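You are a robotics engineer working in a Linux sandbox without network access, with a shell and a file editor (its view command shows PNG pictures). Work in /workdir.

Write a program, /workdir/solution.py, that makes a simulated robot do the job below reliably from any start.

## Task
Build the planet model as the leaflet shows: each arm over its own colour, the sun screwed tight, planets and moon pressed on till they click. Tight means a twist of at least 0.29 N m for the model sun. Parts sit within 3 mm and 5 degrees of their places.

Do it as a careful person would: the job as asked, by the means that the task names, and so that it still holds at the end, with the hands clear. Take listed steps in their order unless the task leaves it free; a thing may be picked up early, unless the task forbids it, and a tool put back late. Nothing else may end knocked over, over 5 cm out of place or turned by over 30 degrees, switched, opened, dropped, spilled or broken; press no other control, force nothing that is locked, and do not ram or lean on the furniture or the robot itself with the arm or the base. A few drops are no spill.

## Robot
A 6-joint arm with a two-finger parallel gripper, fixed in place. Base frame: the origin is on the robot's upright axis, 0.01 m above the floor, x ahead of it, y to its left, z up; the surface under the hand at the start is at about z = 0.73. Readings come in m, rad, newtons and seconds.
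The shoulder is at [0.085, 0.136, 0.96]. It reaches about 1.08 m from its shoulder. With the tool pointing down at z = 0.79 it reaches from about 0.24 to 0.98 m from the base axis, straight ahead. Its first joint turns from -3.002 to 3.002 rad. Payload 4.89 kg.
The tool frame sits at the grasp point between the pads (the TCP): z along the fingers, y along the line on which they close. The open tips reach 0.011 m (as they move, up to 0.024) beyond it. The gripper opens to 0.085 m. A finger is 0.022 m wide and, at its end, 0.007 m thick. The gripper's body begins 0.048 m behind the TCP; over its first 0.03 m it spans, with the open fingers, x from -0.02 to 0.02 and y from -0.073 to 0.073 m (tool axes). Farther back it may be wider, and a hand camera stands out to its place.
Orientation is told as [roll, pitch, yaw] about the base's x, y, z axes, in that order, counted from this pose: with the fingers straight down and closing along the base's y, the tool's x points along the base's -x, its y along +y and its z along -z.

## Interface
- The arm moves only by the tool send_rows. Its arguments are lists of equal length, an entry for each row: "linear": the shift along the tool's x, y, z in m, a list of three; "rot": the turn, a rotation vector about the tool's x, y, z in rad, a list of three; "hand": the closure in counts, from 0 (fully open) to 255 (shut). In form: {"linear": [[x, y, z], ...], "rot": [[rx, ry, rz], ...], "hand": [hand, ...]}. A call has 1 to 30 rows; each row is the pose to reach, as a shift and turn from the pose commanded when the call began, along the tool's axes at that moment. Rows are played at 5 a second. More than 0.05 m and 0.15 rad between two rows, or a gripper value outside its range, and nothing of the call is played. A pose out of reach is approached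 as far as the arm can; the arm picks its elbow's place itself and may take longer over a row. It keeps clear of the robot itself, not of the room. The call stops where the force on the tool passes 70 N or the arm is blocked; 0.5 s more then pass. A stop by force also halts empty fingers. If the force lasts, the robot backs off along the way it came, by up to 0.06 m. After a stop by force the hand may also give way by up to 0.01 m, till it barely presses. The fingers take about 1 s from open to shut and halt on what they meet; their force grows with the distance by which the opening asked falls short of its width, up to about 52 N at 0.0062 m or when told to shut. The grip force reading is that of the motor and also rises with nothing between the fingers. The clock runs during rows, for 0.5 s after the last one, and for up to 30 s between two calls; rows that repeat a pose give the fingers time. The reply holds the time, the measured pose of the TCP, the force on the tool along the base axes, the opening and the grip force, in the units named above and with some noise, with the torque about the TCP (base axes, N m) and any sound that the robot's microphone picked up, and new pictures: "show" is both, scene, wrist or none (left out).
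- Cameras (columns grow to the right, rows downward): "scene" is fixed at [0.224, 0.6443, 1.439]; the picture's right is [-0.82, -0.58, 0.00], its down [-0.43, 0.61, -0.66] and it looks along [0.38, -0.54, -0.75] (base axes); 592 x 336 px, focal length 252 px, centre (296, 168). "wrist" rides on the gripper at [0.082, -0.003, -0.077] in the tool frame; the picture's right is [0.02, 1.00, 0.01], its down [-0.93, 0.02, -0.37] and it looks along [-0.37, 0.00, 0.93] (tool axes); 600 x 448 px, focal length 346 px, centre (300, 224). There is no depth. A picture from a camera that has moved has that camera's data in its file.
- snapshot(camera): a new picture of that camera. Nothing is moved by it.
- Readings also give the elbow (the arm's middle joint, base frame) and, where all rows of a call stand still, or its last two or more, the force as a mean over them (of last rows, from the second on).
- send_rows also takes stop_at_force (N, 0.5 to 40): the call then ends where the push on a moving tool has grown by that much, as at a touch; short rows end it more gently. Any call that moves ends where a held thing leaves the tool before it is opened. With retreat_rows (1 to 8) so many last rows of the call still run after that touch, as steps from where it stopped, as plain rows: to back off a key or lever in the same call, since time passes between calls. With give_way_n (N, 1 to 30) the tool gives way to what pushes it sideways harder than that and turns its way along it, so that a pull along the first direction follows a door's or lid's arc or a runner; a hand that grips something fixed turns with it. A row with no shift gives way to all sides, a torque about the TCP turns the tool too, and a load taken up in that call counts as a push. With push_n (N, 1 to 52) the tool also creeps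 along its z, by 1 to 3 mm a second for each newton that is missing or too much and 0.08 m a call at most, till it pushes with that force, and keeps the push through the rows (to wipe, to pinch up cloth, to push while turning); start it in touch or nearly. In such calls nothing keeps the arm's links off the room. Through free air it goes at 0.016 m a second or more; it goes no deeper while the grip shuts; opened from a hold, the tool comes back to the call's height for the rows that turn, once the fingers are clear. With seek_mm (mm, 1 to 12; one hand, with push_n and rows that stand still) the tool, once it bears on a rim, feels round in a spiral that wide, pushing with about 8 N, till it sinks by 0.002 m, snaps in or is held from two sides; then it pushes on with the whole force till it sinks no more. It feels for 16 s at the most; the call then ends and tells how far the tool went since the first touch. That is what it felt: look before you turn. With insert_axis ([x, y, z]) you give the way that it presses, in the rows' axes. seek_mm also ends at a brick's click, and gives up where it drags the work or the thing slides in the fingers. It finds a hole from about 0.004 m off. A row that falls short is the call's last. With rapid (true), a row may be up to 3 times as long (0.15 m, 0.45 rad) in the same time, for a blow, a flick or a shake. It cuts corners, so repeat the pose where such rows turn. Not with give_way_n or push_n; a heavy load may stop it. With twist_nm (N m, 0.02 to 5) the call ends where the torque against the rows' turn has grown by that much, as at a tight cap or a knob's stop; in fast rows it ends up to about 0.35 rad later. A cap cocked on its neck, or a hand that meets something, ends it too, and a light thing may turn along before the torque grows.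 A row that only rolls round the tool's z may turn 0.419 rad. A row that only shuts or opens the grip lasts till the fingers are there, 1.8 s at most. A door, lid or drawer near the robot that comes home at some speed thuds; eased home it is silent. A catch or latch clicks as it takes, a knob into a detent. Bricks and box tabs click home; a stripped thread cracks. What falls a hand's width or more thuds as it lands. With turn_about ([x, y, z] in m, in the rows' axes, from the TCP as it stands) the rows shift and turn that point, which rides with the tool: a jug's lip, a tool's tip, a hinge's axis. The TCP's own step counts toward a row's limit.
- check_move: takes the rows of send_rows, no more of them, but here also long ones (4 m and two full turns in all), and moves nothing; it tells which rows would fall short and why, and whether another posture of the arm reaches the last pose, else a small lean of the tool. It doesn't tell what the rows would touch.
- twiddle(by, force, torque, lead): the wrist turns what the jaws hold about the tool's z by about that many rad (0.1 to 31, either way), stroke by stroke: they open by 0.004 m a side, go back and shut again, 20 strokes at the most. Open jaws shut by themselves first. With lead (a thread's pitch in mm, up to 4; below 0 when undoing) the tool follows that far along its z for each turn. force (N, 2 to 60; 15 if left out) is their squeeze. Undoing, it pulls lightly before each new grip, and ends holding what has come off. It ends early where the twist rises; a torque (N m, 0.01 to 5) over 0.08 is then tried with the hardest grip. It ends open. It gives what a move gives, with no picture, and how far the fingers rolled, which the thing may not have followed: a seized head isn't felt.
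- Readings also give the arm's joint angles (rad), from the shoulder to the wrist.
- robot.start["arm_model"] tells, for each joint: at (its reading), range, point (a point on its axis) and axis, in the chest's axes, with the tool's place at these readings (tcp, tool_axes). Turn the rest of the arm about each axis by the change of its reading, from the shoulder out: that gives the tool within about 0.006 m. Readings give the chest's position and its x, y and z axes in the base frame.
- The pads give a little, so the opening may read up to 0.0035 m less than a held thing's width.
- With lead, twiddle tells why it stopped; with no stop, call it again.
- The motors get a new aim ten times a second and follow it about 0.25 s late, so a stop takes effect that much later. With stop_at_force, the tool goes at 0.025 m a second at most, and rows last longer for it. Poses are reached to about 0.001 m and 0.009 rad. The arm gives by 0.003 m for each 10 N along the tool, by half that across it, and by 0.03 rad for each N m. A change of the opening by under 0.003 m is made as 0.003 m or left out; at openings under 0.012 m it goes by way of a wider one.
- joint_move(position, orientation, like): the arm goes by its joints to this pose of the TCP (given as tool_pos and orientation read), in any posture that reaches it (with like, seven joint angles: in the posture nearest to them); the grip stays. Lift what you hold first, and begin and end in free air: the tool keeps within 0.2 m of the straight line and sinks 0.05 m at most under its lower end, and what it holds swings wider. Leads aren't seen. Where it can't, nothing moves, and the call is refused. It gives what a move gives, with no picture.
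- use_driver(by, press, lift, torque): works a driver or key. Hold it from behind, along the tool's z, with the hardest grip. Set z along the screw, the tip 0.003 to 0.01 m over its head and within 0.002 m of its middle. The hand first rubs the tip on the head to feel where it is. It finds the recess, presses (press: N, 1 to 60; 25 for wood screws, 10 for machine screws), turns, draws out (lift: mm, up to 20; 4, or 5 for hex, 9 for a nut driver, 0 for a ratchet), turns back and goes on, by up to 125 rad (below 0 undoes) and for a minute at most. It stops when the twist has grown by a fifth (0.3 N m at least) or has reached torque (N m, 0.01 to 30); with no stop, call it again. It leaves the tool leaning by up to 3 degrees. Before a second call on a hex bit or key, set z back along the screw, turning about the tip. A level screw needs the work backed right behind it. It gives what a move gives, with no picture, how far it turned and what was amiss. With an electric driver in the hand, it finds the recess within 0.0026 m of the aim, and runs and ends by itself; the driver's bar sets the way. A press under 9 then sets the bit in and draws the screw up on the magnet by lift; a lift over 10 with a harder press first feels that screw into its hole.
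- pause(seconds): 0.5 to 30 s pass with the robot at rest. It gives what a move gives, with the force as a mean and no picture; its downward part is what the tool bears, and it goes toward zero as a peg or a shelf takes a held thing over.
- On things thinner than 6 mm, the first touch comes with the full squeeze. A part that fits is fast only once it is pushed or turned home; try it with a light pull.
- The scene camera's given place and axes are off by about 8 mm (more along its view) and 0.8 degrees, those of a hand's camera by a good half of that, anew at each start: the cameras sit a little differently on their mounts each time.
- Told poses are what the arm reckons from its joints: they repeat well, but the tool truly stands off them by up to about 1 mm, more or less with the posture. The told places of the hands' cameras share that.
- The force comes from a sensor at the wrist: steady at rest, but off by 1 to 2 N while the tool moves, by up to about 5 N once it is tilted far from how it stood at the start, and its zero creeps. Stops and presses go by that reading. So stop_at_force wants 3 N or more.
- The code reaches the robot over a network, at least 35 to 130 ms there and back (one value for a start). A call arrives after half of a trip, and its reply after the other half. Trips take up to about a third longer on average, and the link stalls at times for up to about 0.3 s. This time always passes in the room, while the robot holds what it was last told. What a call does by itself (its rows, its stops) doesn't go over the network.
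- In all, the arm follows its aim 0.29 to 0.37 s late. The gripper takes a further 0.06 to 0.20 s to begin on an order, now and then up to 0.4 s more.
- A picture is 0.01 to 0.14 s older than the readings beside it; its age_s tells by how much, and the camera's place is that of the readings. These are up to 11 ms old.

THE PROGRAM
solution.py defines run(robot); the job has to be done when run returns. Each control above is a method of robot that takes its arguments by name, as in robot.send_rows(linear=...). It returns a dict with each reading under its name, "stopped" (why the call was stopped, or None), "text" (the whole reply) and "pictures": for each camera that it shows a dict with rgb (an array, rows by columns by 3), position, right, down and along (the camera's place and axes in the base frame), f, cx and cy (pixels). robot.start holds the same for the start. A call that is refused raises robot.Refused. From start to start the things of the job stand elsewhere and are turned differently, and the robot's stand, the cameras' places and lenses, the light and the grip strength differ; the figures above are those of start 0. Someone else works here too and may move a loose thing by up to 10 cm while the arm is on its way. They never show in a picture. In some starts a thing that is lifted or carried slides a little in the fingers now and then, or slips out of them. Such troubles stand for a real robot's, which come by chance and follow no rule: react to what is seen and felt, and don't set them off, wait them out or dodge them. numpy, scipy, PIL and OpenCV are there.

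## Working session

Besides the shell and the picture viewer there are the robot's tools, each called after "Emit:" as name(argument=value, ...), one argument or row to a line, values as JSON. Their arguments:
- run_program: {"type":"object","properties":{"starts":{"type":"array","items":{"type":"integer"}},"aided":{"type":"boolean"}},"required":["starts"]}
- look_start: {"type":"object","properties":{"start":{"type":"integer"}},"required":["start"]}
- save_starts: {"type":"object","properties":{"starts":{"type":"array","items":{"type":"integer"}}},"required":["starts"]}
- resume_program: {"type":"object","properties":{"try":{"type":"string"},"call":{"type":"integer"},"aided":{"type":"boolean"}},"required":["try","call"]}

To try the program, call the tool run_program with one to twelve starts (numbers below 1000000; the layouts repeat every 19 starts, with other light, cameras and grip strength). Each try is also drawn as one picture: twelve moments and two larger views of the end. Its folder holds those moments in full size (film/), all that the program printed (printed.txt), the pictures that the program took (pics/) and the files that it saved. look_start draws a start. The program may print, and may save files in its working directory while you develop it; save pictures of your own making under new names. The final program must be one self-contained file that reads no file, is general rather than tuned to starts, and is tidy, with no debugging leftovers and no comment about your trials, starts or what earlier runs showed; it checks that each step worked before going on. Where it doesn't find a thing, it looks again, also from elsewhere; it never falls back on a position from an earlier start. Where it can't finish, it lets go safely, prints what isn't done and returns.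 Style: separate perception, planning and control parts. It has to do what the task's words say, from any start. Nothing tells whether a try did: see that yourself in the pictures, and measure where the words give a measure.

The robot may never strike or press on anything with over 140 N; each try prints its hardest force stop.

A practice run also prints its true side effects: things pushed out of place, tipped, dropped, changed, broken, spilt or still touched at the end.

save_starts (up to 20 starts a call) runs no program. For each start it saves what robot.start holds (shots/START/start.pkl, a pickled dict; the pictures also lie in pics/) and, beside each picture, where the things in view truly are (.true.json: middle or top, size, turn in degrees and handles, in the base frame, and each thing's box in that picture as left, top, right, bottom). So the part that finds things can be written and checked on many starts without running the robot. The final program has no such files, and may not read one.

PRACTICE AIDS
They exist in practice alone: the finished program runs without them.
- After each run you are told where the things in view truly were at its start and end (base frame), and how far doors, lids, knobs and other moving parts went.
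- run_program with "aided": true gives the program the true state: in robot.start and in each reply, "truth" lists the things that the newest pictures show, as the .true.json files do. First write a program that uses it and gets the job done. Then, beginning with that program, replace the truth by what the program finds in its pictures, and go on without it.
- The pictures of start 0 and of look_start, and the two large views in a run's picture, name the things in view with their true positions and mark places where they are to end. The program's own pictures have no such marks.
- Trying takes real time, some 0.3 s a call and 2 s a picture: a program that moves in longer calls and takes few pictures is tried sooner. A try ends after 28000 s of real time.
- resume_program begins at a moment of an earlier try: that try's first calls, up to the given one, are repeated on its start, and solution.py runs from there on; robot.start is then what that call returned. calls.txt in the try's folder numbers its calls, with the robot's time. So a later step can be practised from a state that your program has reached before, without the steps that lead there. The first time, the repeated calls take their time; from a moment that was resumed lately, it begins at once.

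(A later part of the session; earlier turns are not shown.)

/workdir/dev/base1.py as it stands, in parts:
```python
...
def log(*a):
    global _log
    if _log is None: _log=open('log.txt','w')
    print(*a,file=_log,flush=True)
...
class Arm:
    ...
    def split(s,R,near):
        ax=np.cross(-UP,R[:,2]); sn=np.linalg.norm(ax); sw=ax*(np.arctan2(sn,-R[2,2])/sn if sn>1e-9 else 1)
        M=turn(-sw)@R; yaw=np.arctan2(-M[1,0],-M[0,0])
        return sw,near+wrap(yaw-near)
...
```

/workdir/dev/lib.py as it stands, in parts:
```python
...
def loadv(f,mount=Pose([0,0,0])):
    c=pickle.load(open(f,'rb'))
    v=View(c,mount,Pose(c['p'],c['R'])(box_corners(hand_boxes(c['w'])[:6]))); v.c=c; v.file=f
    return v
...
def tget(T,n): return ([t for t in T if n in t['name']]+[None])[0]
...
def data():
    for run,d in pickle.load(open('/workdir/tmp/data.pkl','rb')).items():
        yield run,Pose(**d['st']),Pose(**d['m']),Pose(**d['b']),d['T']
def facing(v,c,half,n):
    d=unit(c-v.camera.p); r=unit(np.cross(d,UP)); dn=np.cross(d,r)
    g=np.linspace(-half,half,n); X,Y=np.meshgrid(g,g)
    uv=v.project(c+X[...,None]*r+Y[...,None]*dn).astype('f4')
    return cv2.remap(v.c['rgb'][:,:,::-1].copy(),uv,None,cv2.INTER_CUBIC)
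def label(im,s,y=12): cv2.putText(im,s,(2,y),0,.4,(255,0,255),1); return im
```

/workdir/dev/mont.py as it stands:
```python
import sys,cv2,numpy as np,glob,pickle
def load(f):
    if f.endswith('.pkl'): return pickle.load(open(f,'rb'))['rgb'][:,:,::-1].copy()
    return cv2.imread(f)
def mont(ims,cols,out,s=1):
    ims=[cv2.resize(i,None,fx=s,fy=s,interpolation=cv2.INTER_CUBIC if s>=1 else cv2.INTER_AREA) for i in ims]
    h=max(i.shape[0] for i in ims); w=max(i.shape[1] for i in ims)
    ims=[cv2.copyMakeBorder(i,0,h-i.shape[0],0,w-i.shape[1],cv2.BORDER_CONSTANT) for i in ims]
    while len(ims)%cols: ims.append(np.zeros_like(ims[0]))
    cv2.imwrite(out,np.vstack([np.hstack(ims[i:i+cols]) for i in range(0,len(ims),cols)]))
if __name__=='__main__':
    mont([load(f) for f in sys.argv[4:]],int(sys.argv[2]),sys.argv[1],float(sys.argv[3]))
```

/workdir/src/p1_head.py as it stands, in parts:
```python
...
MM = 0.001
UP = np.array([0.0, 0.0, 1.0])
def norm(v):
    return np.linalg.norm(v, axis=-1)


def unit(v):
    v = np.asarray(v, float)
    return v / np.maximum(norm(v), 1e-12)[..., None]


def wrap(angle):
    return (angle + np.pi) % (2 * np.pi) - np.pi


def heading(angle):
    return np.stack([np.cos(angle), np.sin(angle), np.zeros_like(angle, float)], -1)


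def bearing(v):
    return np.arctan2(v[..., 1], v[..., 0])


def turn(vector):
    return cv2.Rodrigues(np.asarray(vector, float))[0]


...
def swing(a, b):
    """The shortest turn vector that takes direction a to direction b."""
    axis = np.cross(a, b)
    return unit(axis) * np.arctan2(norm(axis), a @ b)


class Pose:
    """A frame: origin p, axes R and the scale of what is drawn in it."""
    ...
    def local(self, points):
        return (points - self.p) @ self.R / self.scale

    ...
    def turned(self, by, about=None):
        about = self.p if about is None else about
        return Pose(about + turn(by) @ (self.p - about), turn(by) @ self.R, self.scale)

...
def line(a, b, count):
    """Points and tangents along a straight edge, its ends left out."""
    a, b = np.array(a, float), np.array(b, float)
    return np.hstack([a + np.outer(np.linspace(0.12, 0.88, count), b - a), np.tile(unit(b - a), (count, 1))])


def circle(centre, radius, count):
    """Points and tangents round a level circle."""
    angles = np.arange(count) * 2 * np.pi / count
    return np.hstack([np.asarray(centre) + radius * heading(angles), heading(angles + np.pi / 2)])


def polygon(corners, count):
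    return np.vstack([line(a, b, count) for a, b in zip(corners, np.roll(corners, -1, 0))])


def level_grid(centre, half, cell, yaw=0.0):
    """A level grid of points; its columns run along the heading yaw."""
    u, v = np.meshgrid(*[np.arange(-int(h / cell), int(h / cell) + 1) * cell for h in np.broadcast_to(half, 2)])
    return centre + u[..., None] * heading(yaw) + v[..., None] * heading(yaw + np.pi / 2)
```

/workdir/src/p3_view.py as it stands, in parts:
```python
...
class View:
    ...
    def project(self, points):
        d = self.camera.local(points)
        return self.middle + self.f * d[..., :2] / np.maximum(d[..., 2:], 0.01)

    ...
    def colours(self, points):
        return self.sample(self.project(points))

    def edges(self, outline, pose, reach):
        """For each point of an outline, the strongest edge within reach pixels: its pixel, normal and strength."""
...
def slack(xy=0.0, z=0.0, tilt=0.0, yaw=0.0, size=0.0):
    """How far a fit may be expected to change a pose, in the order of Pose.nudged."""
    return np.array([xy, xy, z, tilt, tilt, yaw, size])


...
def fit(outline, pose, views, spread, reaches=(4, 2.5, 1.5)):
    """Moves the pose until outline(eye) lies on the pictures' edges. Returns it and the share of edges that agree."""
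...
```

View /workdir/tmp/m.png

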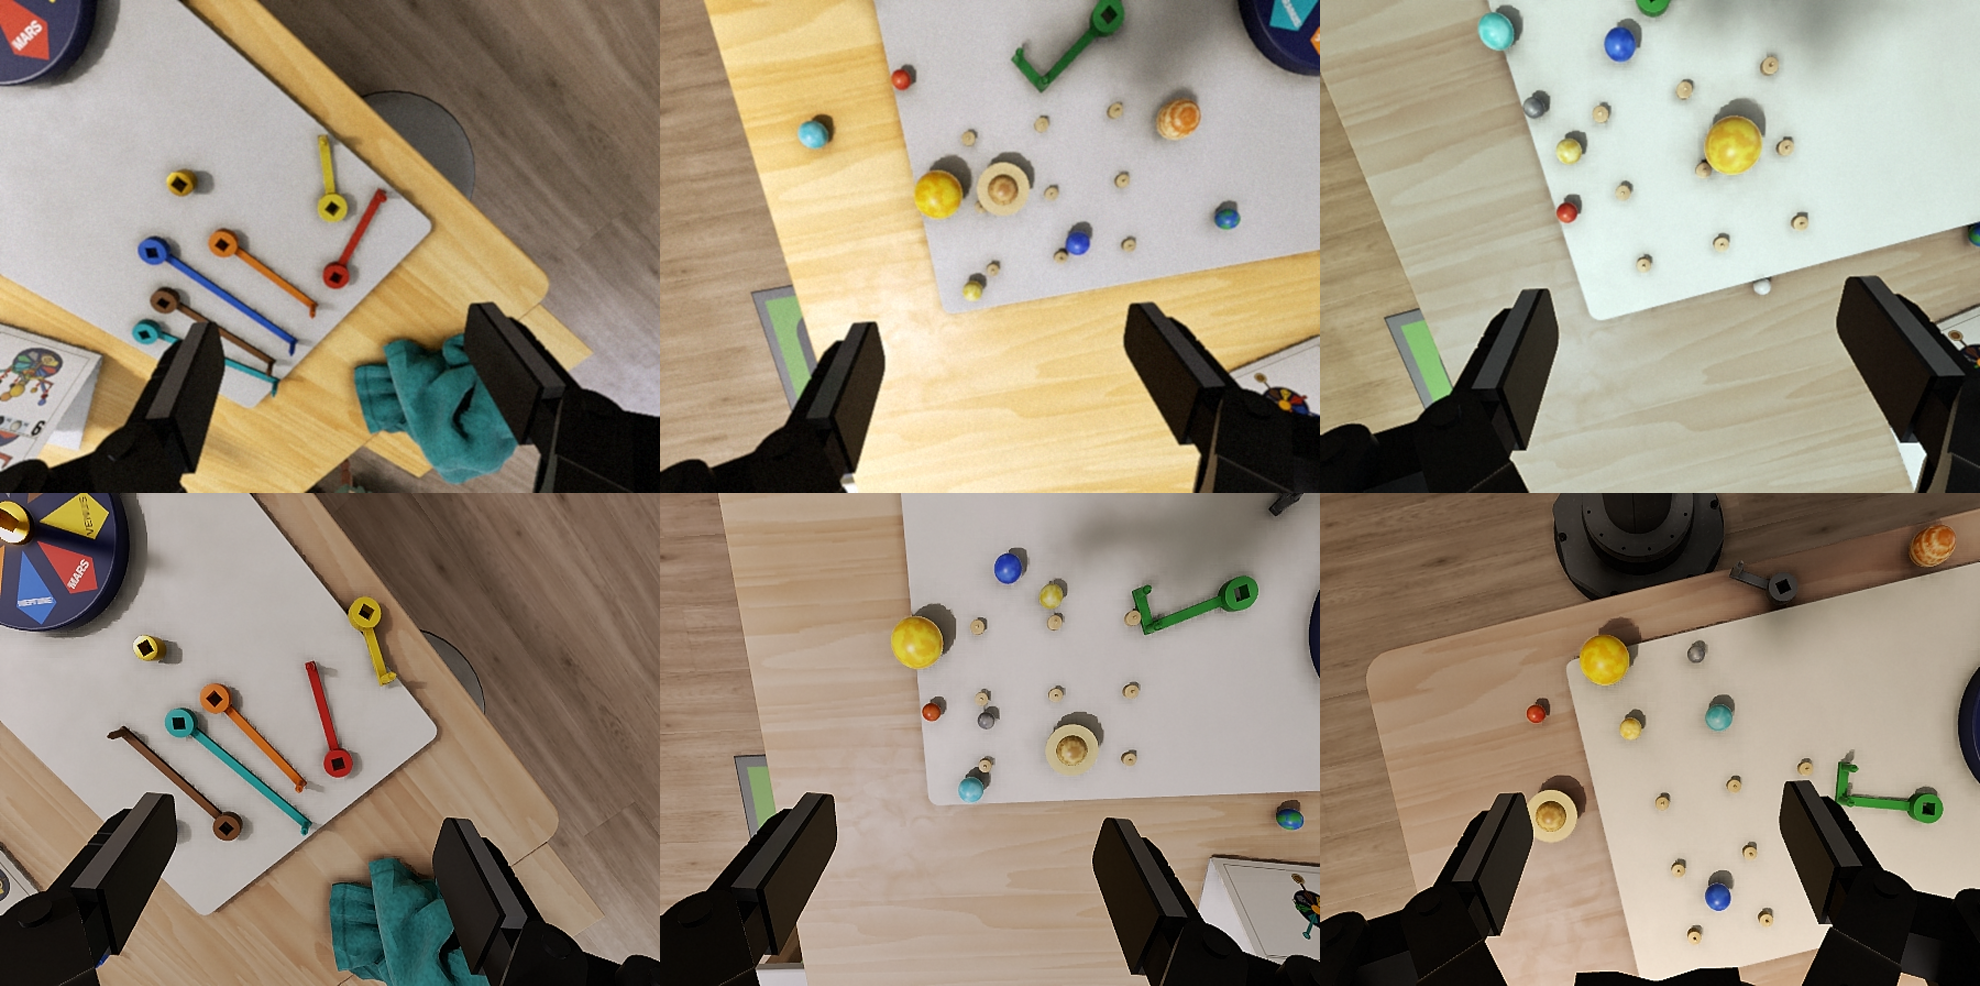

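```bash
cd /workdir && cat > src/p2_kit.py <<'EOF'
# ======================================================================================================================
# The kit: nominal shapes, scaled to what the camera measures, and colours as shares of the board's white
# ======================================================================================================================

BOARD_HALF, BOARD_THICKNESS = np.array([428.5, 170.5]) * MM, 8.7 * MM
BOARD_CORNERS = np.array([[1, 1, 0], [-1, 1, 0], [-1, -1, 0], [1, -1, 0]]) * [*BOARD_HALF, 0]
STAND_RADIUS, STAND_TOP = 89.5 * MM, 19.6 * MM
COLLAR_TOP, POST_TOP = 25.4 * MM, 149.8 * MM
KITE = np.array([[19.9, 0, 19.6], [66.6, -19.45, 19.6], [84.3, 0, 19.6], [66.6, 19.45, 19.6]]) * MM
SECTORS = [turn(UP * k * np.pi / 4) for k in range(8)]
KITE_EDGES = np.vstack([polygon(KITE @ sector.T, 6) for sector in SECTORS])
HUB_HEIGHT, HOLE_HALF = 11.65 * MM, 5.85 * MM
BAR_HALF, BAR_HEIGHT = 4.8 * MM, 3.8 * MM
RISER_RADIUS, RISER_TOP, PIN_RADIUS, PIN_TOP = 3.7 * MM, 21.4 * MM, 1.8 * MM, 28.2 * MM


def cylinder_outline(foot, radius, height, eye, count):
    """The top rim and the near part of the bottom rim of an upright cylinder."""
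    bottom = circle(foot, radius, count)
    near = (unit(bottom[:, :3] - foot) * unit(eye - bottom[:, :3])).sum(1) * height > 2 * MM
    return np.vstack([circle(foot + UP * height, radius, count), bottom[near]])


def flanks(foot, radius, height, eye, count):
    """The two sides of an upright cylinder."""
    side = unit(np.cross(UP, eye - foot)) * radius
    return np.vstack([line(foot + s, foot + s + UP * height, count) for s in (side, -side)])


def bar_outline(a, b, eye):
    """The two sides of a flat bar: the lower edge where that side is seen, else the upper one."""
    side = unit(np.cross(UP, b - a)) * BAR_HALF
    offsets = [s + UP * BAR_HEIGHT * (s @ (eye - a - s) < 0) for s in (side, -side)]
    return np.vstack([line(a + s, b + s, int(3 + norm(b - a) / 0.012)) for s in offsets])


def pin_outline(foot, eye):
    return np.vstack([flanks(foot + UP * BAR_HEIGHT, RISER_RADIUS, RISER_TOP - BAR_HEIGHT, eye, 5),
                      circle(foot + UP * RISER_TOP, RISER_RADIUS, 8),
                      flanks(foot + UP * RISER_TOP, PIN_RADIUS, PIN_TOP - RISER_TOP, eye, 2)])


def beads(points, radius):
    """Spheres, as rows of x, y, z and radius: the form in which the planner sees things."""
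    points = np.reshape(points, (-1, 3))
    return np.column_stack([points, np.full(len(points), radius)])


class Sleeve:
    """A hub with a square hole. Its frame lies in the middle of its underside."""

    def __init__(self, name, colour, radius, height, hole_turn=0.0):
        self.name, self.colour, self.radius, self.height = name, np.array(colour), radius, height
        self.hole = polygon(heading(hole_turn + np.pi / 4 * np.arange(1, 8, 2)) * HOLE_HALF * 2 ** 0.5 + UP * height, 3)
        self.foot, self.face = 0.0, height
        self.body = np.vstack([beads(circle(UP * z, radius - 5 * MM, 10)[:, :3], 5 * MM)
                               for z in (5 * MM, height - 5 * MM)])

    def outline(self, eye):
        return np.vstack([cylinder_outline(np.zeros(3), self.radius, self.height, eye, 28), self.hole])

    def patch(self, eye):
        """Points that show the part's own colour."""
        return circle(UP * self.height, 0.78 * self.radius, 20)[:, :3]


class Arm(Sleeve):
    """A hub with a bar along x that carries one or two pins."""

    def __init__(self, name, colour, hole_turn, *pins):
        super().__init__(name, colour, 14.4 * MM, HUB_HEIGHT, np.radians(hole_turn))
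        self.pins = np.array([[x, y, 0] for x, y in pins]) * MM
        self.bars = list(zip([heading(0.0) * self.radius, *self.pins], self.pins))
        along = [np.linspace(a, b, int(norm(b - a) / 0.006)) + UP * BAR_HEIGHT / 2 for a, b in self.bars]
        upright = [np.linspace(pin + UP * 0.006, pin + UP * (PIN_TOP - RISER_RADIUS), 4) for pin in self.pins]
        sides = [bar + s * unit(np.cross(UP, bar[-1] - bar[0])) for bar in along for s in (-3 * MM, 3 * MM)]
        self.body = np.vstack([self.body, beads(np.vstack(sides), BAR_HEIGHT / 2), beads(upright, RISER_RADIUS)])

    def outline(self, eye):
        return np.vstack([super().outline(eye), *(bar_outline(a, b, eye) for a, b in self.bars),
                          *(pin_outline(pin, eye) for pin in self.pins)])


class Ball:
    """A ball that stands on a neck round its hole. Its frame lies in its middle, the neck points along -z."""

    def __init__(self, name, colour, radius, neck=2.0, neck_radius=4.2):
        self.name, self.colour, self.radius = name, np.array(colour), radius * MM
        self.foot, self.face, self.neck_radius = (radius + neck) * MM, 0.0, neck_radius * MM
        self.body = beads(np.zeros(3), self.radius)

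    def outline(self, eye):
        rim = circle(np.zeros(3), self.radius / np.sqrt(1 - self.radius ** 2 / (eye @ eye)), 36)
        return (rim.reshape(-1, 3) @ turn(swing(UP, unit(eye))).T).reshape(-1, 6)

    def patch(self, eye):
        rim = Ball.outline(self, eye)[::3, :3]
        return np.vstack([rim * share for share in (0.35, 0.55, 0.72)])


class RingedBall(Ball):
    """Saturn, which is seen and held by its ring."""

    def __init__(self, name, colour, radius, ring_radius):
        super().__init__(name, colour, radius)
        self.radius = ring_radius * MM
        self.body = np.vstack([self.body, beads(circle(np.zeros(3), self.radius - 2 * MM, 24)[:, :3], 2 * MM)])

    def outline(self, eye):
        rim = circle(np.zeros(3), self.radius, 48)
        rim[:, 2] = -1.3 * MM * np.sign(eye[2] * (rim[:, :2] @ eye[:2] - self.radius ** 2))
        return rim

    def patch(self, eye):
        return circle(np.zeros(3), 0.82 * self.radius, 24)[:, :3]


ARMS = [Arm("blue arm", (0.15, 0.3, 0.8), 45, (185.6, 0)),
        Arm("teal arm", (0.15, 0.7, 0.7), 45, (166.0, 0)),
        Arm("brown arm", (0.45, 0.3, 0.2), 0, (144.5, 0)),
        Arm("orange arm", (1.0, 0.5, 0.2), 0, (120.8, 0)),
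        Arm("red arm", (0.9, 0.15, 0.15), 0, (99.6, 0)),
        Arm("green arm", (0.15, 0.6, 0.2), 0, (82.0, 0), (82.0, -33.5)),
        Arm("yellow arm", (1.0, 0.9, 0.2), 45, (64.7, 0)),
        Arm("grey arm", (0.5, 0.5, 0.5), 45, (49.2, 0))]
SLEEVE = Sleeve("sleeve", (0.9, 0.7, 0.2), 11.5 * MM, 17.5 * MM)
SUN = Ball("sun", (1.1, 0.9, 0.2), 23.2, neck=-1.4, neck_radius=8.0)
PLANETS = {RingedBall("Saturn", (1, 0.9, 0.7), 15.0, 25.4): (2, 0),
           Ball("Jupiter", (1, 0.7, 0.4), 17.7): (3, 0),
           Ball("Uranus", (0.4, 0.8, 0.8), 12.5): (1, 0),
           Ball("Neptune", (0.2, 0.3, 0.9), 12.0): (0, 0),
           Ball("moon", (0.9, 0.9, 0.9), 7.9): (5, 1),
           Ball("Mercury", (0.55, 0.55, 0.55), 8.8): (7, 0),
           Ball("Venus", (1, 0.9, 0.45), 10.4): (6, 0),
           Ball("Earth", (0.2, 0.45, 0.5), 10.6): (5, 0),
           Ball("Mars", (0.9, 0.25, 0.15), 9.0): (4, 0)}
PARTS = [*ARMS, SLEEVE, SUN, *PLANETS]


EOF
cat >> dev/lib.py <<'EOF'
def true_poses(T,scale):
    out={}
    for t in T:
        n=t['name'].split()[-1]; c=np.array(t['centre'])
        if n=='arm':
            k=min(ARMS,key=lambda a:abs((a.pins[0,0]+.0192)*scale-t['size'][0])); y=np.radians(t['yaw'])
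            p=c-heading(y)*((k.pins[0,0]+.0192)/2-.0144)*scale+(heading(y+np.pi/2)*.012*scale if len(k.pins)>1 else 0)-UP*.0141*scale
            P=Pose(p,turn(UP*y),scale)
        else:
            k=[k for k in PARTS if k.name.lower()==n]
            if not k: continue
            k=k[0]
            P=Pose(c-UP*.00875*scale if n=='sleeve' else c+UP*(-.0007 if n=='sun' else .001)*np.cos(np.radians(t['tilt'])),turn(UP*np.radians(t['yaw'])),scale)
        P.t=t; out[k]=P
    return out
EOF
cat > dev/t_dim.py <<'EOF'
from lib import *
from collections import defaultdict
C=defaultdict(list); G=defaultdict(list); SZ=defaultdict(list); K=defaultdict(list)
for run,st,m,b,T in data():
    V=[loadv(f,m) for f in sorted(glob.glob(run+'/v*.pkl'))]
    if run[-2:] in('t3','t8','21'): V=V[:13]
    for v in V:
        c=v.colours(b(level_grid(np.zeros(3),BOARD_HALF-.01,.01))).reshape(-1,3); c=c[np.isfinite(c[:,0])]
        v.white=None if len(c)<30 else np.median(c[c.sum(1)>=np.median(c.sum(1))],0)
    ty=np.radians(tget(T,'stand')['yaw'])
    for k in range(8):
        K[k].append(np.nanmedian([np.nanmedian(v.colours(Pose(st.p,turn(UP*ty)@SECTORS[k],st.scale)(np.array([[.05,.009,.0196],[.05,-.009,.0196],[.065,.013,.0196],[.065,-.013,.0196],[.032,0,.0196]]))),0)/v.white for v in V[:6]],0))
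    for k,P in true_poses(T,st.scale).items():
        SZ[k].append(np.array(P.t['size'])/st.scale)
        if P.t['tilt']>1: continue
        W=[v for v in V if v.white is not None and np.isfinite(v.colours(P(k.outline(P.local(v.camera.p))[:,:3]))).all() and norm(v.camera.p-P.p)<.45 and unit(v.camera.p-P.p)[2]>.6]
        if len(W)<2: continue
        Q,ag=fit(k.outline,P,W,slack(.002,.002,0,.02,.03),(3,2,1.5))
        G[k].append([*(Q.p-P.p)*1000,(Q.scale/st.scale-1)*100,ag])
        for v in W: C[k].append(np.nanmean(v.colours(Q(k.patch(Q.local(v.camera.p)))),0)/v.white)
np.set_printoptions(precision=2)
def feat(c):
    c=np.array(c); s=c.sum(-1)+.1
    return np.stack([(c[...,0]-c[...,1])/s,((c[...,0]+c[...,1])/2-c[...,2])/s,np.log(s)],-1)
for k in PARTS:
    print('%-10s'%k.name,np.median(G[k],0),np.std(G[k],0)[2:],(np.mean(SZ[k],0)*1000).round(1)[[0,2]],np.median(C[k],0),feat(np.median(C[k],0)),feat(C[k]).std(0))
for k in K: print(k,np.median(K[k],0),feat(K[k]).std(0))
EOF
python3 dev/t_dim.py 2>&1 | grep -v -i warn
```

```text
blue arm   [ 0.21  0.4  -0.09 -0.52  0.79] [0.71 0.43 0.03] [204.4  28.3] [0.24 0.47 0.92] [-0.13 -0.33  0.54] [0.03 0.05 0.08]
teal arm   [-0.22  0.55 -0.34 -0.33  0.79] [0.58 0.26 0.05] [184.8  28.3] [0.28 0.82 0.83] [-0.27 -0.14  0.71] [0.07 0.03 0.14]
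brown arm  [-0.33  0.3  -0.77 -0.37  0.79] [0.75 0.26 0.05] [163.2  28.3] [0.58 0.39 0.26] [0.14 0.17 0.28] [0.03 0.04 0.14]
orange arm [-0.26  0.18 -0.38 -0.15  0.75] [0.43 0.27 0.05] [140.   28.3] [0.99 0.55 0.23] [0.24 0.29 0.62] [0.04 0.05 0.09]
red arm    [-0.5   0.61 -0.32 -0.54  0.74] [0.58 0.29 0.06] [118.7  28.3] [0.85 0.23 0.21] [0.45 0.24 0.32] [0.11 0.07 0.18]
green arm  [-0.09  0.09  0.01 -0.41  0.71] [0.56 0.31 0.04] [101.   28.3] [0.31 0.74 0.33] [-0.28  0.13  0.39] [0.06 0.03 0.21]
yellow arm [-0.25  0.2  -0.06 -0.73  0.71] [0.42 0.32 0.04] [83.7 28.3] [0.99 0.89 0.28] [0.04 0.29 0.82] [0.02 0.05 0.11]
grey arm   [-0.26  0.14 -0.29 -0.71  0.74] [0.53 0.33 0.04] [68.3 28.3] [0.61 0.61 0.63] [-0.   -0.01  0.67] [0.   0.   0.18]
sleeve     [-0.07 -0.12  0.17 -1.13  0.74] [0.38 0.64 0.06] [23.3 17.6] [0.59 0.43 0.12] [0.13 0.32 0.21] [0.05 0.09 0.44]
sun        [-0.19  0.17 -0.29  0.05  0.8 ] [0.46 0.37 0.04] [46.5 44.9] [1.01 0.85 0.24] [0.07 0.31 0.79] [0.02 0.03 0.1 ]
Saturn     [-0.46  0.63  3.72 -1.14  0.77] [0.61 0.32 0.05] [50.7 31.9] [1.04 0.97 0.78] [0.02 0.08 1.06] [0.01 0.03 0.19]
Jupiter    [-0.42  0.29 -0.55  2.35  0.66] [0.36 0.77 0.07] [35.4 37.8] [0.92 0.64 0.39] [0.14 0.19 0.71] [0.02 0.03 0.11]
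Uranus     [-0.22  0.27 -0.86  3.74  0.77] [0.43 0.68 0.05] [25.1 27.2] [0.5  0.84 0.85] [-0.15 -0.08  0.83] [0.02 0.02 0.15]
Neptune    [-0.45 -0.11 -0.28  1.65  0.73] [0.44 1.12 0.1 ] [24.1 26.2] [0.26 0.41 0.8 ] [-0.09 -0.3   0.46] [0.01 0.03 0.15]
moon       [-0.23  0.09 -0.56 -0.93  0.73] [0.64 0.37 0.05] [15.5 15.9] [0.89 0.89 0.88] [0.   0.   1.02] [0.   0.   0.05]
Mercury    [-0.02  0.19 -0.66 -2.43  0.76] [0.24 0.66 0.08] [17.6 18. ] [0.58 0.57 0.56] [0.   0.01 0.6 ] [0.01 0.01 0.22]
Venus      [-0.31  0.32 -0.85  1.93  0.79] [0.42 0.63 0.05] [20.7 22.1] [0.95 0.89 0.5 ] [0.03 0.17 0.89] [0.01 0.02 0.09]
Earth      [-0.37  0.09 -0.31  0.72  0.81] [0.57 1.39 0.07] [21.3 23.1] [0.24 0.49 0.53] [-0.18 -0.12  0.31] [0.02 0.03 0.25]
Mars       [-0.3  -0.02 -0.62 -0.91  0.8 ] [0.42 0.99 0.08] [18.2 19. ] [0.8  0.3  0.22] [0.35 0.23 0.35] [0.04 0.04 0.16]
0 [0.34 0.78 0.36] [0.02 0.01 0.07]
1 [0.26 0.82 0.8 ] [0.02 0.02 0.07]
2 [1.03 0.64 0.24] [0.02 0.03 0.06]
3 [0.25 0.49 0.9 ] [0.02 0.03 0.06]
4 [0.93 0.26 0.25] [0.03 0.04 0.04]
5 [1.03 0.92 0.26] [0.01 0.04 0.15]
6 [0.6  0.39 0.26] [0.01 0.02 0.07]
7 [0.7  0.7  0.74] [0.   0.   0.06]
```

```bash
cd /workdir && python3 - <<'EOF'
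s=open('src/p2_kit.py').read()
a=s.index('class Ball')
s=s[:a]+'''class Ball:
    """A ball that stands on a neck round its hole. Its frame lies in its middle; the neck ends at z = -foot."""

    def __init__(self, name, colour, radius, foot, neck_radius=4.2):
        self.name, self.colour, self.radius = name, np.array(colour), radius * MM
        self.foot, self.face, self.neck_radius = foot * MM, 0.0, neck_radius * MM
        self.body = beads(np.zeros(3), self.radius)

    def outline(self, eye):
        rim = circle(np.zeros(3), self.radius / np.sqrt(1 - self.radius ** 2 / (eye @ eye)), 36)
        return (rim.reshape(-1, 3) @ turn(swing(UP, unit(eye))).T).reshape(-1, 6)

    def patch(self, eye):
        rim = self.outline(eye)[::3, :3]
        return np.vstack([rim * share for share in (0.35, 0.55, 0.72)])


class RingedBall(Ball):
    """Saturn, which is seen and held by its ring. Its frame lies in the middle of the ring."""

    def __init__(self, name, colour, radius, foot, ball_radius):
        super().__init__(name, colour, radius, foot)
        self.body = np.vstack([beads(UP * (ball_radius + 2 - foot) * MM, ball_radius * MM),
                               beads(circle(np.zeros(3), self.radius - 2 * MM, 24)[:, :3], 2 * MM)])

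    def outline(self, eye):
        rim = circle(np.zeros(3), self.radius, 48)
        rim[:, 2] = -1.3 * MM * np.sign(eye[2] * (rim[:, :2] @ eye[:2] - self.radius ** 2))
        return rim

    def patch(self, eye):
        return circle(np.zeros(3), 0.82 * self.radius, 24)[:, :3]


# The leaflet's order: the arms from the bottom up, the sleeve, the sun, the large planets, then the small ones.
ARMS = [Arm("blue arm", (0.24, 0.47, 0.92), 45, (184.9, 0)),
        Arm("teal arm", (0.28, 0.82, 0.83), 45, (165.4, 0)),
        Arm("brown arm", (0.58, 0.39, 0.26), 0, (143.9, 0)),
        Arm("orange arm", (1.00, 0.58, 0.23), 0, (120.6, 0)),
        Arm("red arm", (0.87, 0.23, 0.21), 0, (99.2, 0)),
        Arm("green arm", (0.31, 0.74, 0.33), 0, (81.7, 0), (81.7, -33.4)),
        Arm("yellow arm", (0.99, 0.89, 0.28), 45, (64.3, 0)),
        Arm("grey arm", (0.61, 0.61, 0.63), 45, (48.9, 0))]
SLEEVE = Sleeve("sleeve", (0.59, 0.43, 0.12), 11.5 * MM, 17.5 * MM)
SUN = Ball("sun", (1.01, 0.85, 0.24), 23.2, 21.7, neck_radius=8.0)
# Each planet with the number of its arm and of its pin on that arm.
PLANETS = {Ball("Jupiter", (0.92, 0.64, 0.39), 18.1, 19.7): (3, 0),
           RingedBall("Saturn", (1.04, 0.97, 0.78), 25.2, 21.0, 15.0): (2, 0),
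           Ball("Uranus", (0.50, 0.84, 0.85), 12.95, 14.1): (1, 0),
           Ball("Neptune", (0.26, 0.41, 0.80), 12.2, 14.0): (0, 0),
           Ball("moon", (0.89, 0.89, 0.88), 7.8, 8.5): (5, 1),
           Ball("Mercury", (0.58, 0.57, 0.56), 8.6, 9.5): (7, 0),
           Ball("Venus", (0.95, 0.89, 0.50), 10.6, 11.5): (6, 0),
           Ball("Earth", (0.24, 0.49, 0.53), 10.7, 12.5): (5, 0),
           Ball("Mars", (0.80, 0.30, 0.22), 8.95, 10.1): (4, 0)}
PARTS = [*ARMS, SLEEVE, SUN, *PLANETS]


'''
open('src/p2_kit.py','w').write(s)
EOF
cat > src/p4_find.py <<'EOF'
def board_white(view, board):
    """The colour of the lit board in this view, or None if too little of it shows."""
    colours = view.colours(board(level_grid(np.zeros(3), BOARD_HALF - 0.01, 0.01))).reshape(-1, 3)
    colours = colours[np.isfinite(colours[:, 0])]
    if len(colours) < 40:
        return None
    return np.median(colours[colours.min(1) >= np.percentile(colours.min(1), 60)], 0)


def colour_misfit(colours, expected):
    """How unlike the expected colour these white-balanced colours are; 1 is an ordinary deviation."""
    def parts(c):
        total = c.sum(-1) + 0.1
        return (c @ np.array([[1, 0.5], [-1, 0.5], [0, -1]])) / total[..., None], np.log(total)

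    (tint, light), (own_tint, own_light) = parts(colours), parts(expected)
    return np.hypot(norm(tint - own_tint) / (0.03 + 0.2 * norm(own_tint)),
                    (light - own_light) / (0.3 + norm(own_tint)))


def colour_match(colours, expected):
    return np.nan_to_num(1 / (1 + (colour_misfit(colours, expected) / 2) ** 2))


def roundness(image, radius):
    """For each pixel, how well the edges round it form a circle of this radius."""
    dx, dy = (np.nan_to_num(cv2.Sobel(image, -1, *order, scale=1 / 8)) for order in ((1, 0), (0, 1)))
    xx, yy, xy = ((a * b) @ np.ones(3, "f4") for a, b in ((dx, dx), (dy, dy), (dx, dy)))
    offsets = level_grid(np.zeros(3), radius + 2, 1)
    ring = np.exp(-(norm(offsets) - radius) ** 2)
    angles, weight = 2 * bearing(offsets), (xx + yy + 0.02 ** 2) * ring.sum()
    return (cv2.filter2D((xx - yy) / weight, -1, ring * np.cos(angles))
            + cv2.filter2D(2 * xy / weight, -1, ring * np.sin(angles)))


def likely_spots(part, view, board, centre, reach):
    """The places within reach of the centre where this view shows something of the part's size and colour."""
    cell = part.radius * board.scale / 6
    grid = level_grid(np.array([*centre[:2], board.p[2] + (part.foot + part.face) * board.scale]), reach, cell)
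    image = view.colours(grid) / view.white
    distance = norm(level_grid(np.zeros(3), 6, 1))
    patch = (distance < 4.5) if type(part) is Ball else (distance > 3.7) & (distance < 5.5)
    colours = cv2.filter2D(np.nan_to_num(image), -1, patch / patch.sum()).clip(0)
    score = (roundness(image, 6) * colour_match(colours, part.colour)).astype("f4")
    rows, columns = np.nonzero((score == cv2.dilate(score, np.ones((9, 9)))) & (score > 0.2))
    return [(score[r, c], grid[r, c], view) for r, c in zip(rows, columns)]


def ground(board, points):
    """The height of the board or the table under these points."""
    beside = (abs(board.local(points)[..., :2]) > BOARD_HALF).any(-1)
    return board.p[2] - beside * BOARD_THICKNESS * board.scale


def first_poses(part, spot, view, board):
    """The ways in which the part could lie if the view shows it at this spot."""
    ray = (spot - view.camera.p) / (spot - view.camera.p)[2]
    for lift in (0, -BOARD_THICKNESS, BOARD_THICKNESS):
        pose = Pose(spot + ray * lift - UP * part.face * board.scale, scale=board.scale)
        if not isinstance(part, Sleeve):
            yield pose
        elif lift <= 0:
            yield pose.turned(UP * best_turn(part, pose, view))


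def best_turn(part, pose, view):
    """The heading in which the view shows an arm's bar, or the sides of the sleeve's hole."""
    if isinstance(part, Arm):
        angles = np.radians(np.arange(360))
        across = np.array([-1.8, -0.5, 0.5, 1.8]) * BAR_HALF
        along = np.linspace(1.3 * part.radius, part.pins[0, 0], 14)
        points = (along[:, None, None] * heading(angles)[:, None, None]
                  + across[:, None] * heading(angles + np.pi / 2)[:, None, None] + UP * BAR_HEIGHT)
        own = np.nanmean(view.colours(pose(part.patch(None))), 0)
        alike = colour_match(view.colours(pose(points)) / view.white, own / view.white).mean(1)
        return angles[np.argmax(alike @ [-1, 1, 1, -1])]
    angles = np.radians(np.arange(0, 90, 3))
    corners = heading(angles[:, None] + np.pi / 4 * np.arange(1, 8, 2)) * 1.15 * HOLE_HALF + UP * part.height
    return angles[np.argmin(np.nansum(view.colours(pose(corners)), (1, 2)))]


def views_of(part, pose, views, most=4):
    """The nearest views that show most of the part."""
    views = sorted(views, key=lambda view: norm(view.camera.p - pose.p))
    return [view for view in views if np.isfinite(
        view.colours(pose(part.outline(pose.local(view.camera.p))[:, :3]))).mean() > 0.75][:most]


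def measure(part, pose, views):
    """Refines a part's pose. Returns it with a score from 0 to 1 for how well shape and colour agree."""
    views = views_of(part, pose, views)
    if not views:
        return pose, 0.0
    turns = 0.0 if type(part) is Ball else 0.08
    for _ in range(1 if type(part) is Ball else 2):
        pose, agreement = fit(part.outline, pose, views, slack(0.004, 0.003, turns, turns))
    colours = [np.nanmean(view.colours(pose(part.patch(pose.local(view.camera.p)))), 0) / view.white for view in views]
    return pose, agreement * colour_match(np.array(colours), part.colour).mean() * (0.8 if len(views) == 1 else 1)


def candidates(part, views, board, centre=None, reach=0.3):
    """Scored poses for the part, the best first, from around the centre or else from below each view."""
    spots = [spot for view in views
             for spot in likely_spots(part, view, board, view.camera.p if centre is None else centre, reach)]
    tried, found = [], []
    for _, spot, view in sorted(spots, key=lambda s: -s[0]):
        if len(tried) < 7 and sum(norm(spot - other) < part.radius for other in tried) < 2:
            tried.append(spot)
            found += [measure(part, pose, views) for pose in first_poses(part, spot, view, board)]
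    return sorted(found, key=lambda f: -f[1])


EOF
cat >> dev/lib.py <<'EOF'
import warnings; warnings.simplefilter('ignore')
def views(run,pat,m,b):
    V=[loadv(f,m) for f in sorted(glob.glob(run+'/'+pat))]; w=np.ones(3,'f4')*.7
    for v in V:
        x=board_white(v,b); v.white=w=w if x is None else x
    return V
def draw(im,v,k,P,col=(255,0,255),z=1):
    for u in v.project(P(k.outline(P.local(v.camera.p))[:,:3])):
        if np.abs(u).max()<2000: cv2.circle(im,tuple(np.round((u+.5)*z-.5).astype(int).tolist()),0 if z==1 else 1,col,-1)
    return im
EOF
cat > dev/t_det.py <<'EOF'
from lib import *
for run,st,m,b,T in data():
    if sys.argv[1:] and run.split('start')[1] not in sys.argv[1:]: continue
    V=views(run,'*survey*',m,b)
    b,ag=fit(lambda e:polygon(BOARD_CORNERS,40),b,V,slack(.01,0,0,.02),(8,4,2))
    V+=views(run,'*cal*',m,b)
    TP=true_poses(T,st.scale); t0=time.time(); out=[]; lo=[]
    for k in PARTS:
        C=candidates(k,V,b)
        if not C: out.append(k.name+' NONE'); continue
        P,s=C[0]; s2=max([c[1] for c in C if norm((c[0].p-P.p)[:2])>.015]+[0])
        e=norm(P.p-TP[k].p)*1000 if k in TP else -1
        if k.name=='Saturn' and e>0: e=abs(e-4)
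        dy=abs(np.degrees(wrap(4*(P.yaw-TP[k].yaw))/4 if k is SLEEVE else wrap(P.yaw-TP[k].yaw))) if isinstance(k,Sleeve) and k in TP else 0
        tt=TP[k].t['tilt'] if k in TP and type(k) is not Ball else 0
        if e>2.5 or s<.5 or s2>.75*s or dy>2 or abs(np.degrees(P.tilt)-tt)>3: out.append('%s s%.2f/%.2f e%.0f y%.0f t%.0f/%d'%(k.name,s,s2,e,dy,np.degrees(P.tilt),tt))
    print(run[-7:],'%.2f %.0fs'%(ag,time.time()-t0),'; '.join(out))
EOF
python3 dev/t_det.py
```

```text
Traceback (most recent call last):
  File "/workdir/dev/t_det.py", line 6, in <module>
    V+=views(run,'*cal*',m,b)
       ~~~~~^^^^^^^^^^^^^^^^^
  File "/workdir/dev/lib.py", line 52, in views
    V=[loadv(f,m) for f in sorted(glob.glob(run+'/'+pat))]; w=np.ones(3,'f4')*.7
       ~~~~~^^^^^
  File "/workdir/dev/lib.py", line 6, in loadv
    c=pickle.load(open(f,'rb'))
_pickle.UnpicklingError: could not find MARK
```

```bash
cd /workdir && sed -i "s/'\*cal\*'/'*_cal*'/" dev/t_det.py && python3 dev/t_det.py
```

```text
_start1 0.14 12s 
_start9 0.18 11s red arm s0.43/0.32 e1 y0 t1/0; Saturn s0.29/0.22 e26 y0 t2/26; Mercury s0.67/0.26 e5 y0 t0/0; Earth s0.46/0.44 e0 y0 t0/0
start10 0.14 12s blue arm s0.63/0.19 e3 y1 t1/0; red arm s0.46/0.37 e1 y0 t1/0; green arm s0.35/0.14 e1 y0 t0/0; sleeve s0.56/0.24 e1 y2 t4/0; Jupiter s0.55/0.30 e3 y0 t0/0; Saturn s0.22/0.15 e335 y0 t11/43; moon s0.50/0.36 e-1 y0 t0/0
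start14 0.17 11s teal arm s0.71/0.29 e3 y0 t1/0; yellow arm s0.48/0.22 e1 y0 t2/0; Saturn s0.41/0.23 e0 y0 t1/26; Uranus s0.58/0.28 e3 y0 t0/0; moon s0.50/0.40 e-1 y0 t0/0; Mars s0.56/0.28 e3 y0 t0/0
start15 0.17 12s orange arm s0.64/0.52 e1 y0 t0/0; Earth s0.38/0.32 e1 y0 t0/0
start18 0.14 12s blue arm s0.53/0.25 e12 y1 t2/0; brown arm s0.82/0.29 e3 y1 t2/0; orange arm s0.62/0.29 e3 y0 t0/0; Earth s0.58/0.41 e3 y0 t0/0
start21 0.25 12s yellow arm s0.63/0.26 e5 y0 t10/11; sleeve s0.50/0.30 e1 y0 t1/0
start26 0.11 12s blue arm s0.52/0.27 e5 y0 t4/4; yellow arm s0.40/0.24 e2 y0 t4/0; grey arm s0.53/0.17 e2 y9 t4/0; Saturn s0.50/0.32 e9 y0 t17/0; Mercury s0.42/0.34 e-1 y0 t0/0
_start3 0.16 12s yellow arm s0.52/0.24 e4 y1 t13/13; moon s0.52/0.38 e12 y0 t0/0; Earth s0.39/0.38 e452 y0 t0/0
_start4 0.17 12s teal arm s0.71/0.23 e3 y0 t1/0; moon s0.46/0.45 e567 y0 t0/0
_start5 0.26 12s blue arm s0.66/0.29 e4 y0 t4/4; yellow arm s0.63/0.26 e5 y1 t18/20; Mars s0.77/0.33 e3 y0 t0/0
_start6 0.15 12s Neptune s0.40/0.39 e7 y0 t0/0
_start8 0.20 12s Saturn s0.31/0.21 e15 y0 t15/43; Mercury s0.42/0.40 e2 y0 t0/0
```

```bash
cd /workdir && cat > dev/t_b.py <<'EOF'
from lib import *
for run,st,m,b,T in list(data())[::2]:
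    V=views(run,'*survey*',m,b)
    b,ag=fit(lambda e:polygon(BOARD_CORNERS,40),b,V,slack(.01,0,0,.02),(8,4,4))
    O=polygon(BOARD_CORNERS,40); out=[]
    for v in V:
        px,n,s=v.edges(O,b,4); r=((v.project(b(O[:,:3]))-px)*n).sum(1); r[s<.03]=np.nan
        out.append(np.nanmedian(r.reshape(4,-1),1))
    print(run,ag,np.array(out).T.round(1).tolist())
EOF
python3 dev/t_b.py | sed 's/nan, //g; s/, nan//g'
```

```text
runs/016_start1 0.07339724916515564 [[-0.6, -1.4, -0.7, -0.6], [-0.9, -1.1], [-1.3, -1.6, -0.8, -1.4, -1.3, -0.9], [-1.8, -2.0]]
runs/016_start10 0.09713509911752889 [[-0.7, -0.9, -2.2], [-1.7, -2.4], [-1.9, -1.1, -0.7, -2.4, -0.7, -0.0], [-1.0, -0.6]]
runs/017_start15 0.16363051750568358 [[-0.6, -1.7, -0.7, -0.8], [-0.6, -0.5], [-0.4, -0.6, -0.8, -1.0, -0.6], [-0.4, -0.7]]
runs/017_start21 0.24971878233506742 [[-0.2, -1.3, -0.3, -0.7], [-0.1, 0.3], [-0.6, -0.5, -0.6, -0.5, -0.4, -0.0], [0.4, -0.1]]
runs/017_start3 0.14606355449000497 [[-0.5, -1.4, -0.9, -1.1], [-0.7, -1.0], [-1.1, -0.8, -0.6, -0.6, -0.2, -0.2], [-0.5, -0.6]]
runs/017_start5 0.2573860366120222 [[-0.4, -0.5, -0.4, 0.0], [0.2, 0.4], [-0.4, -0.0, -0.1, -0.7, -0.7, -0.3], [0.4, 0.1]]
runs/017_start8 0.1946754816696112 [[-0.9, -0.7, -0.3], [-0.7, -0.4], [-0.5, -0.6, -0.5, -1.0, -1.0, -0.3], [-0.3, -0.9]]
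```

```bash
cd /workdir && sed -i 's/\[428.5, 170.5\]/[427.8, 169.8]/' src/p2_kit.py && cat > dev/t_fp.py <<'EOF'
from lib import *
ims=[]
for run,st,m,b,T in data():
    V=views(run,'*survey*',m,b)+views(run,'*_cal*',m,b)
    for k in PARTS:
        if k.name not in('red arm','Earth','moon','Mercury','Neptune','Saturn'): continue
        C=candidates(k,V,b); P,s=C[0]; O=[c for c in C if norm((c[0].p-P.p)[:2])>.015]
        if O and O[0][1]>.75*s:
            for Q,q in (C[0],O[0]):
                W=views_of(k,Q,V)
                ims.append(label(label(facing(W[0],Q.p,.035,130),f'{run[14:]} {k.name} {q:.2f}'),'n%d z%.0f'%(len(W),1000*(Q.p[2]-ground(b,Q.p)-k.foot)),125))
mont(ims,12,'tmp/m.png')
EOF
python3 dev/t_fp.py
```

```text
(no output)
```

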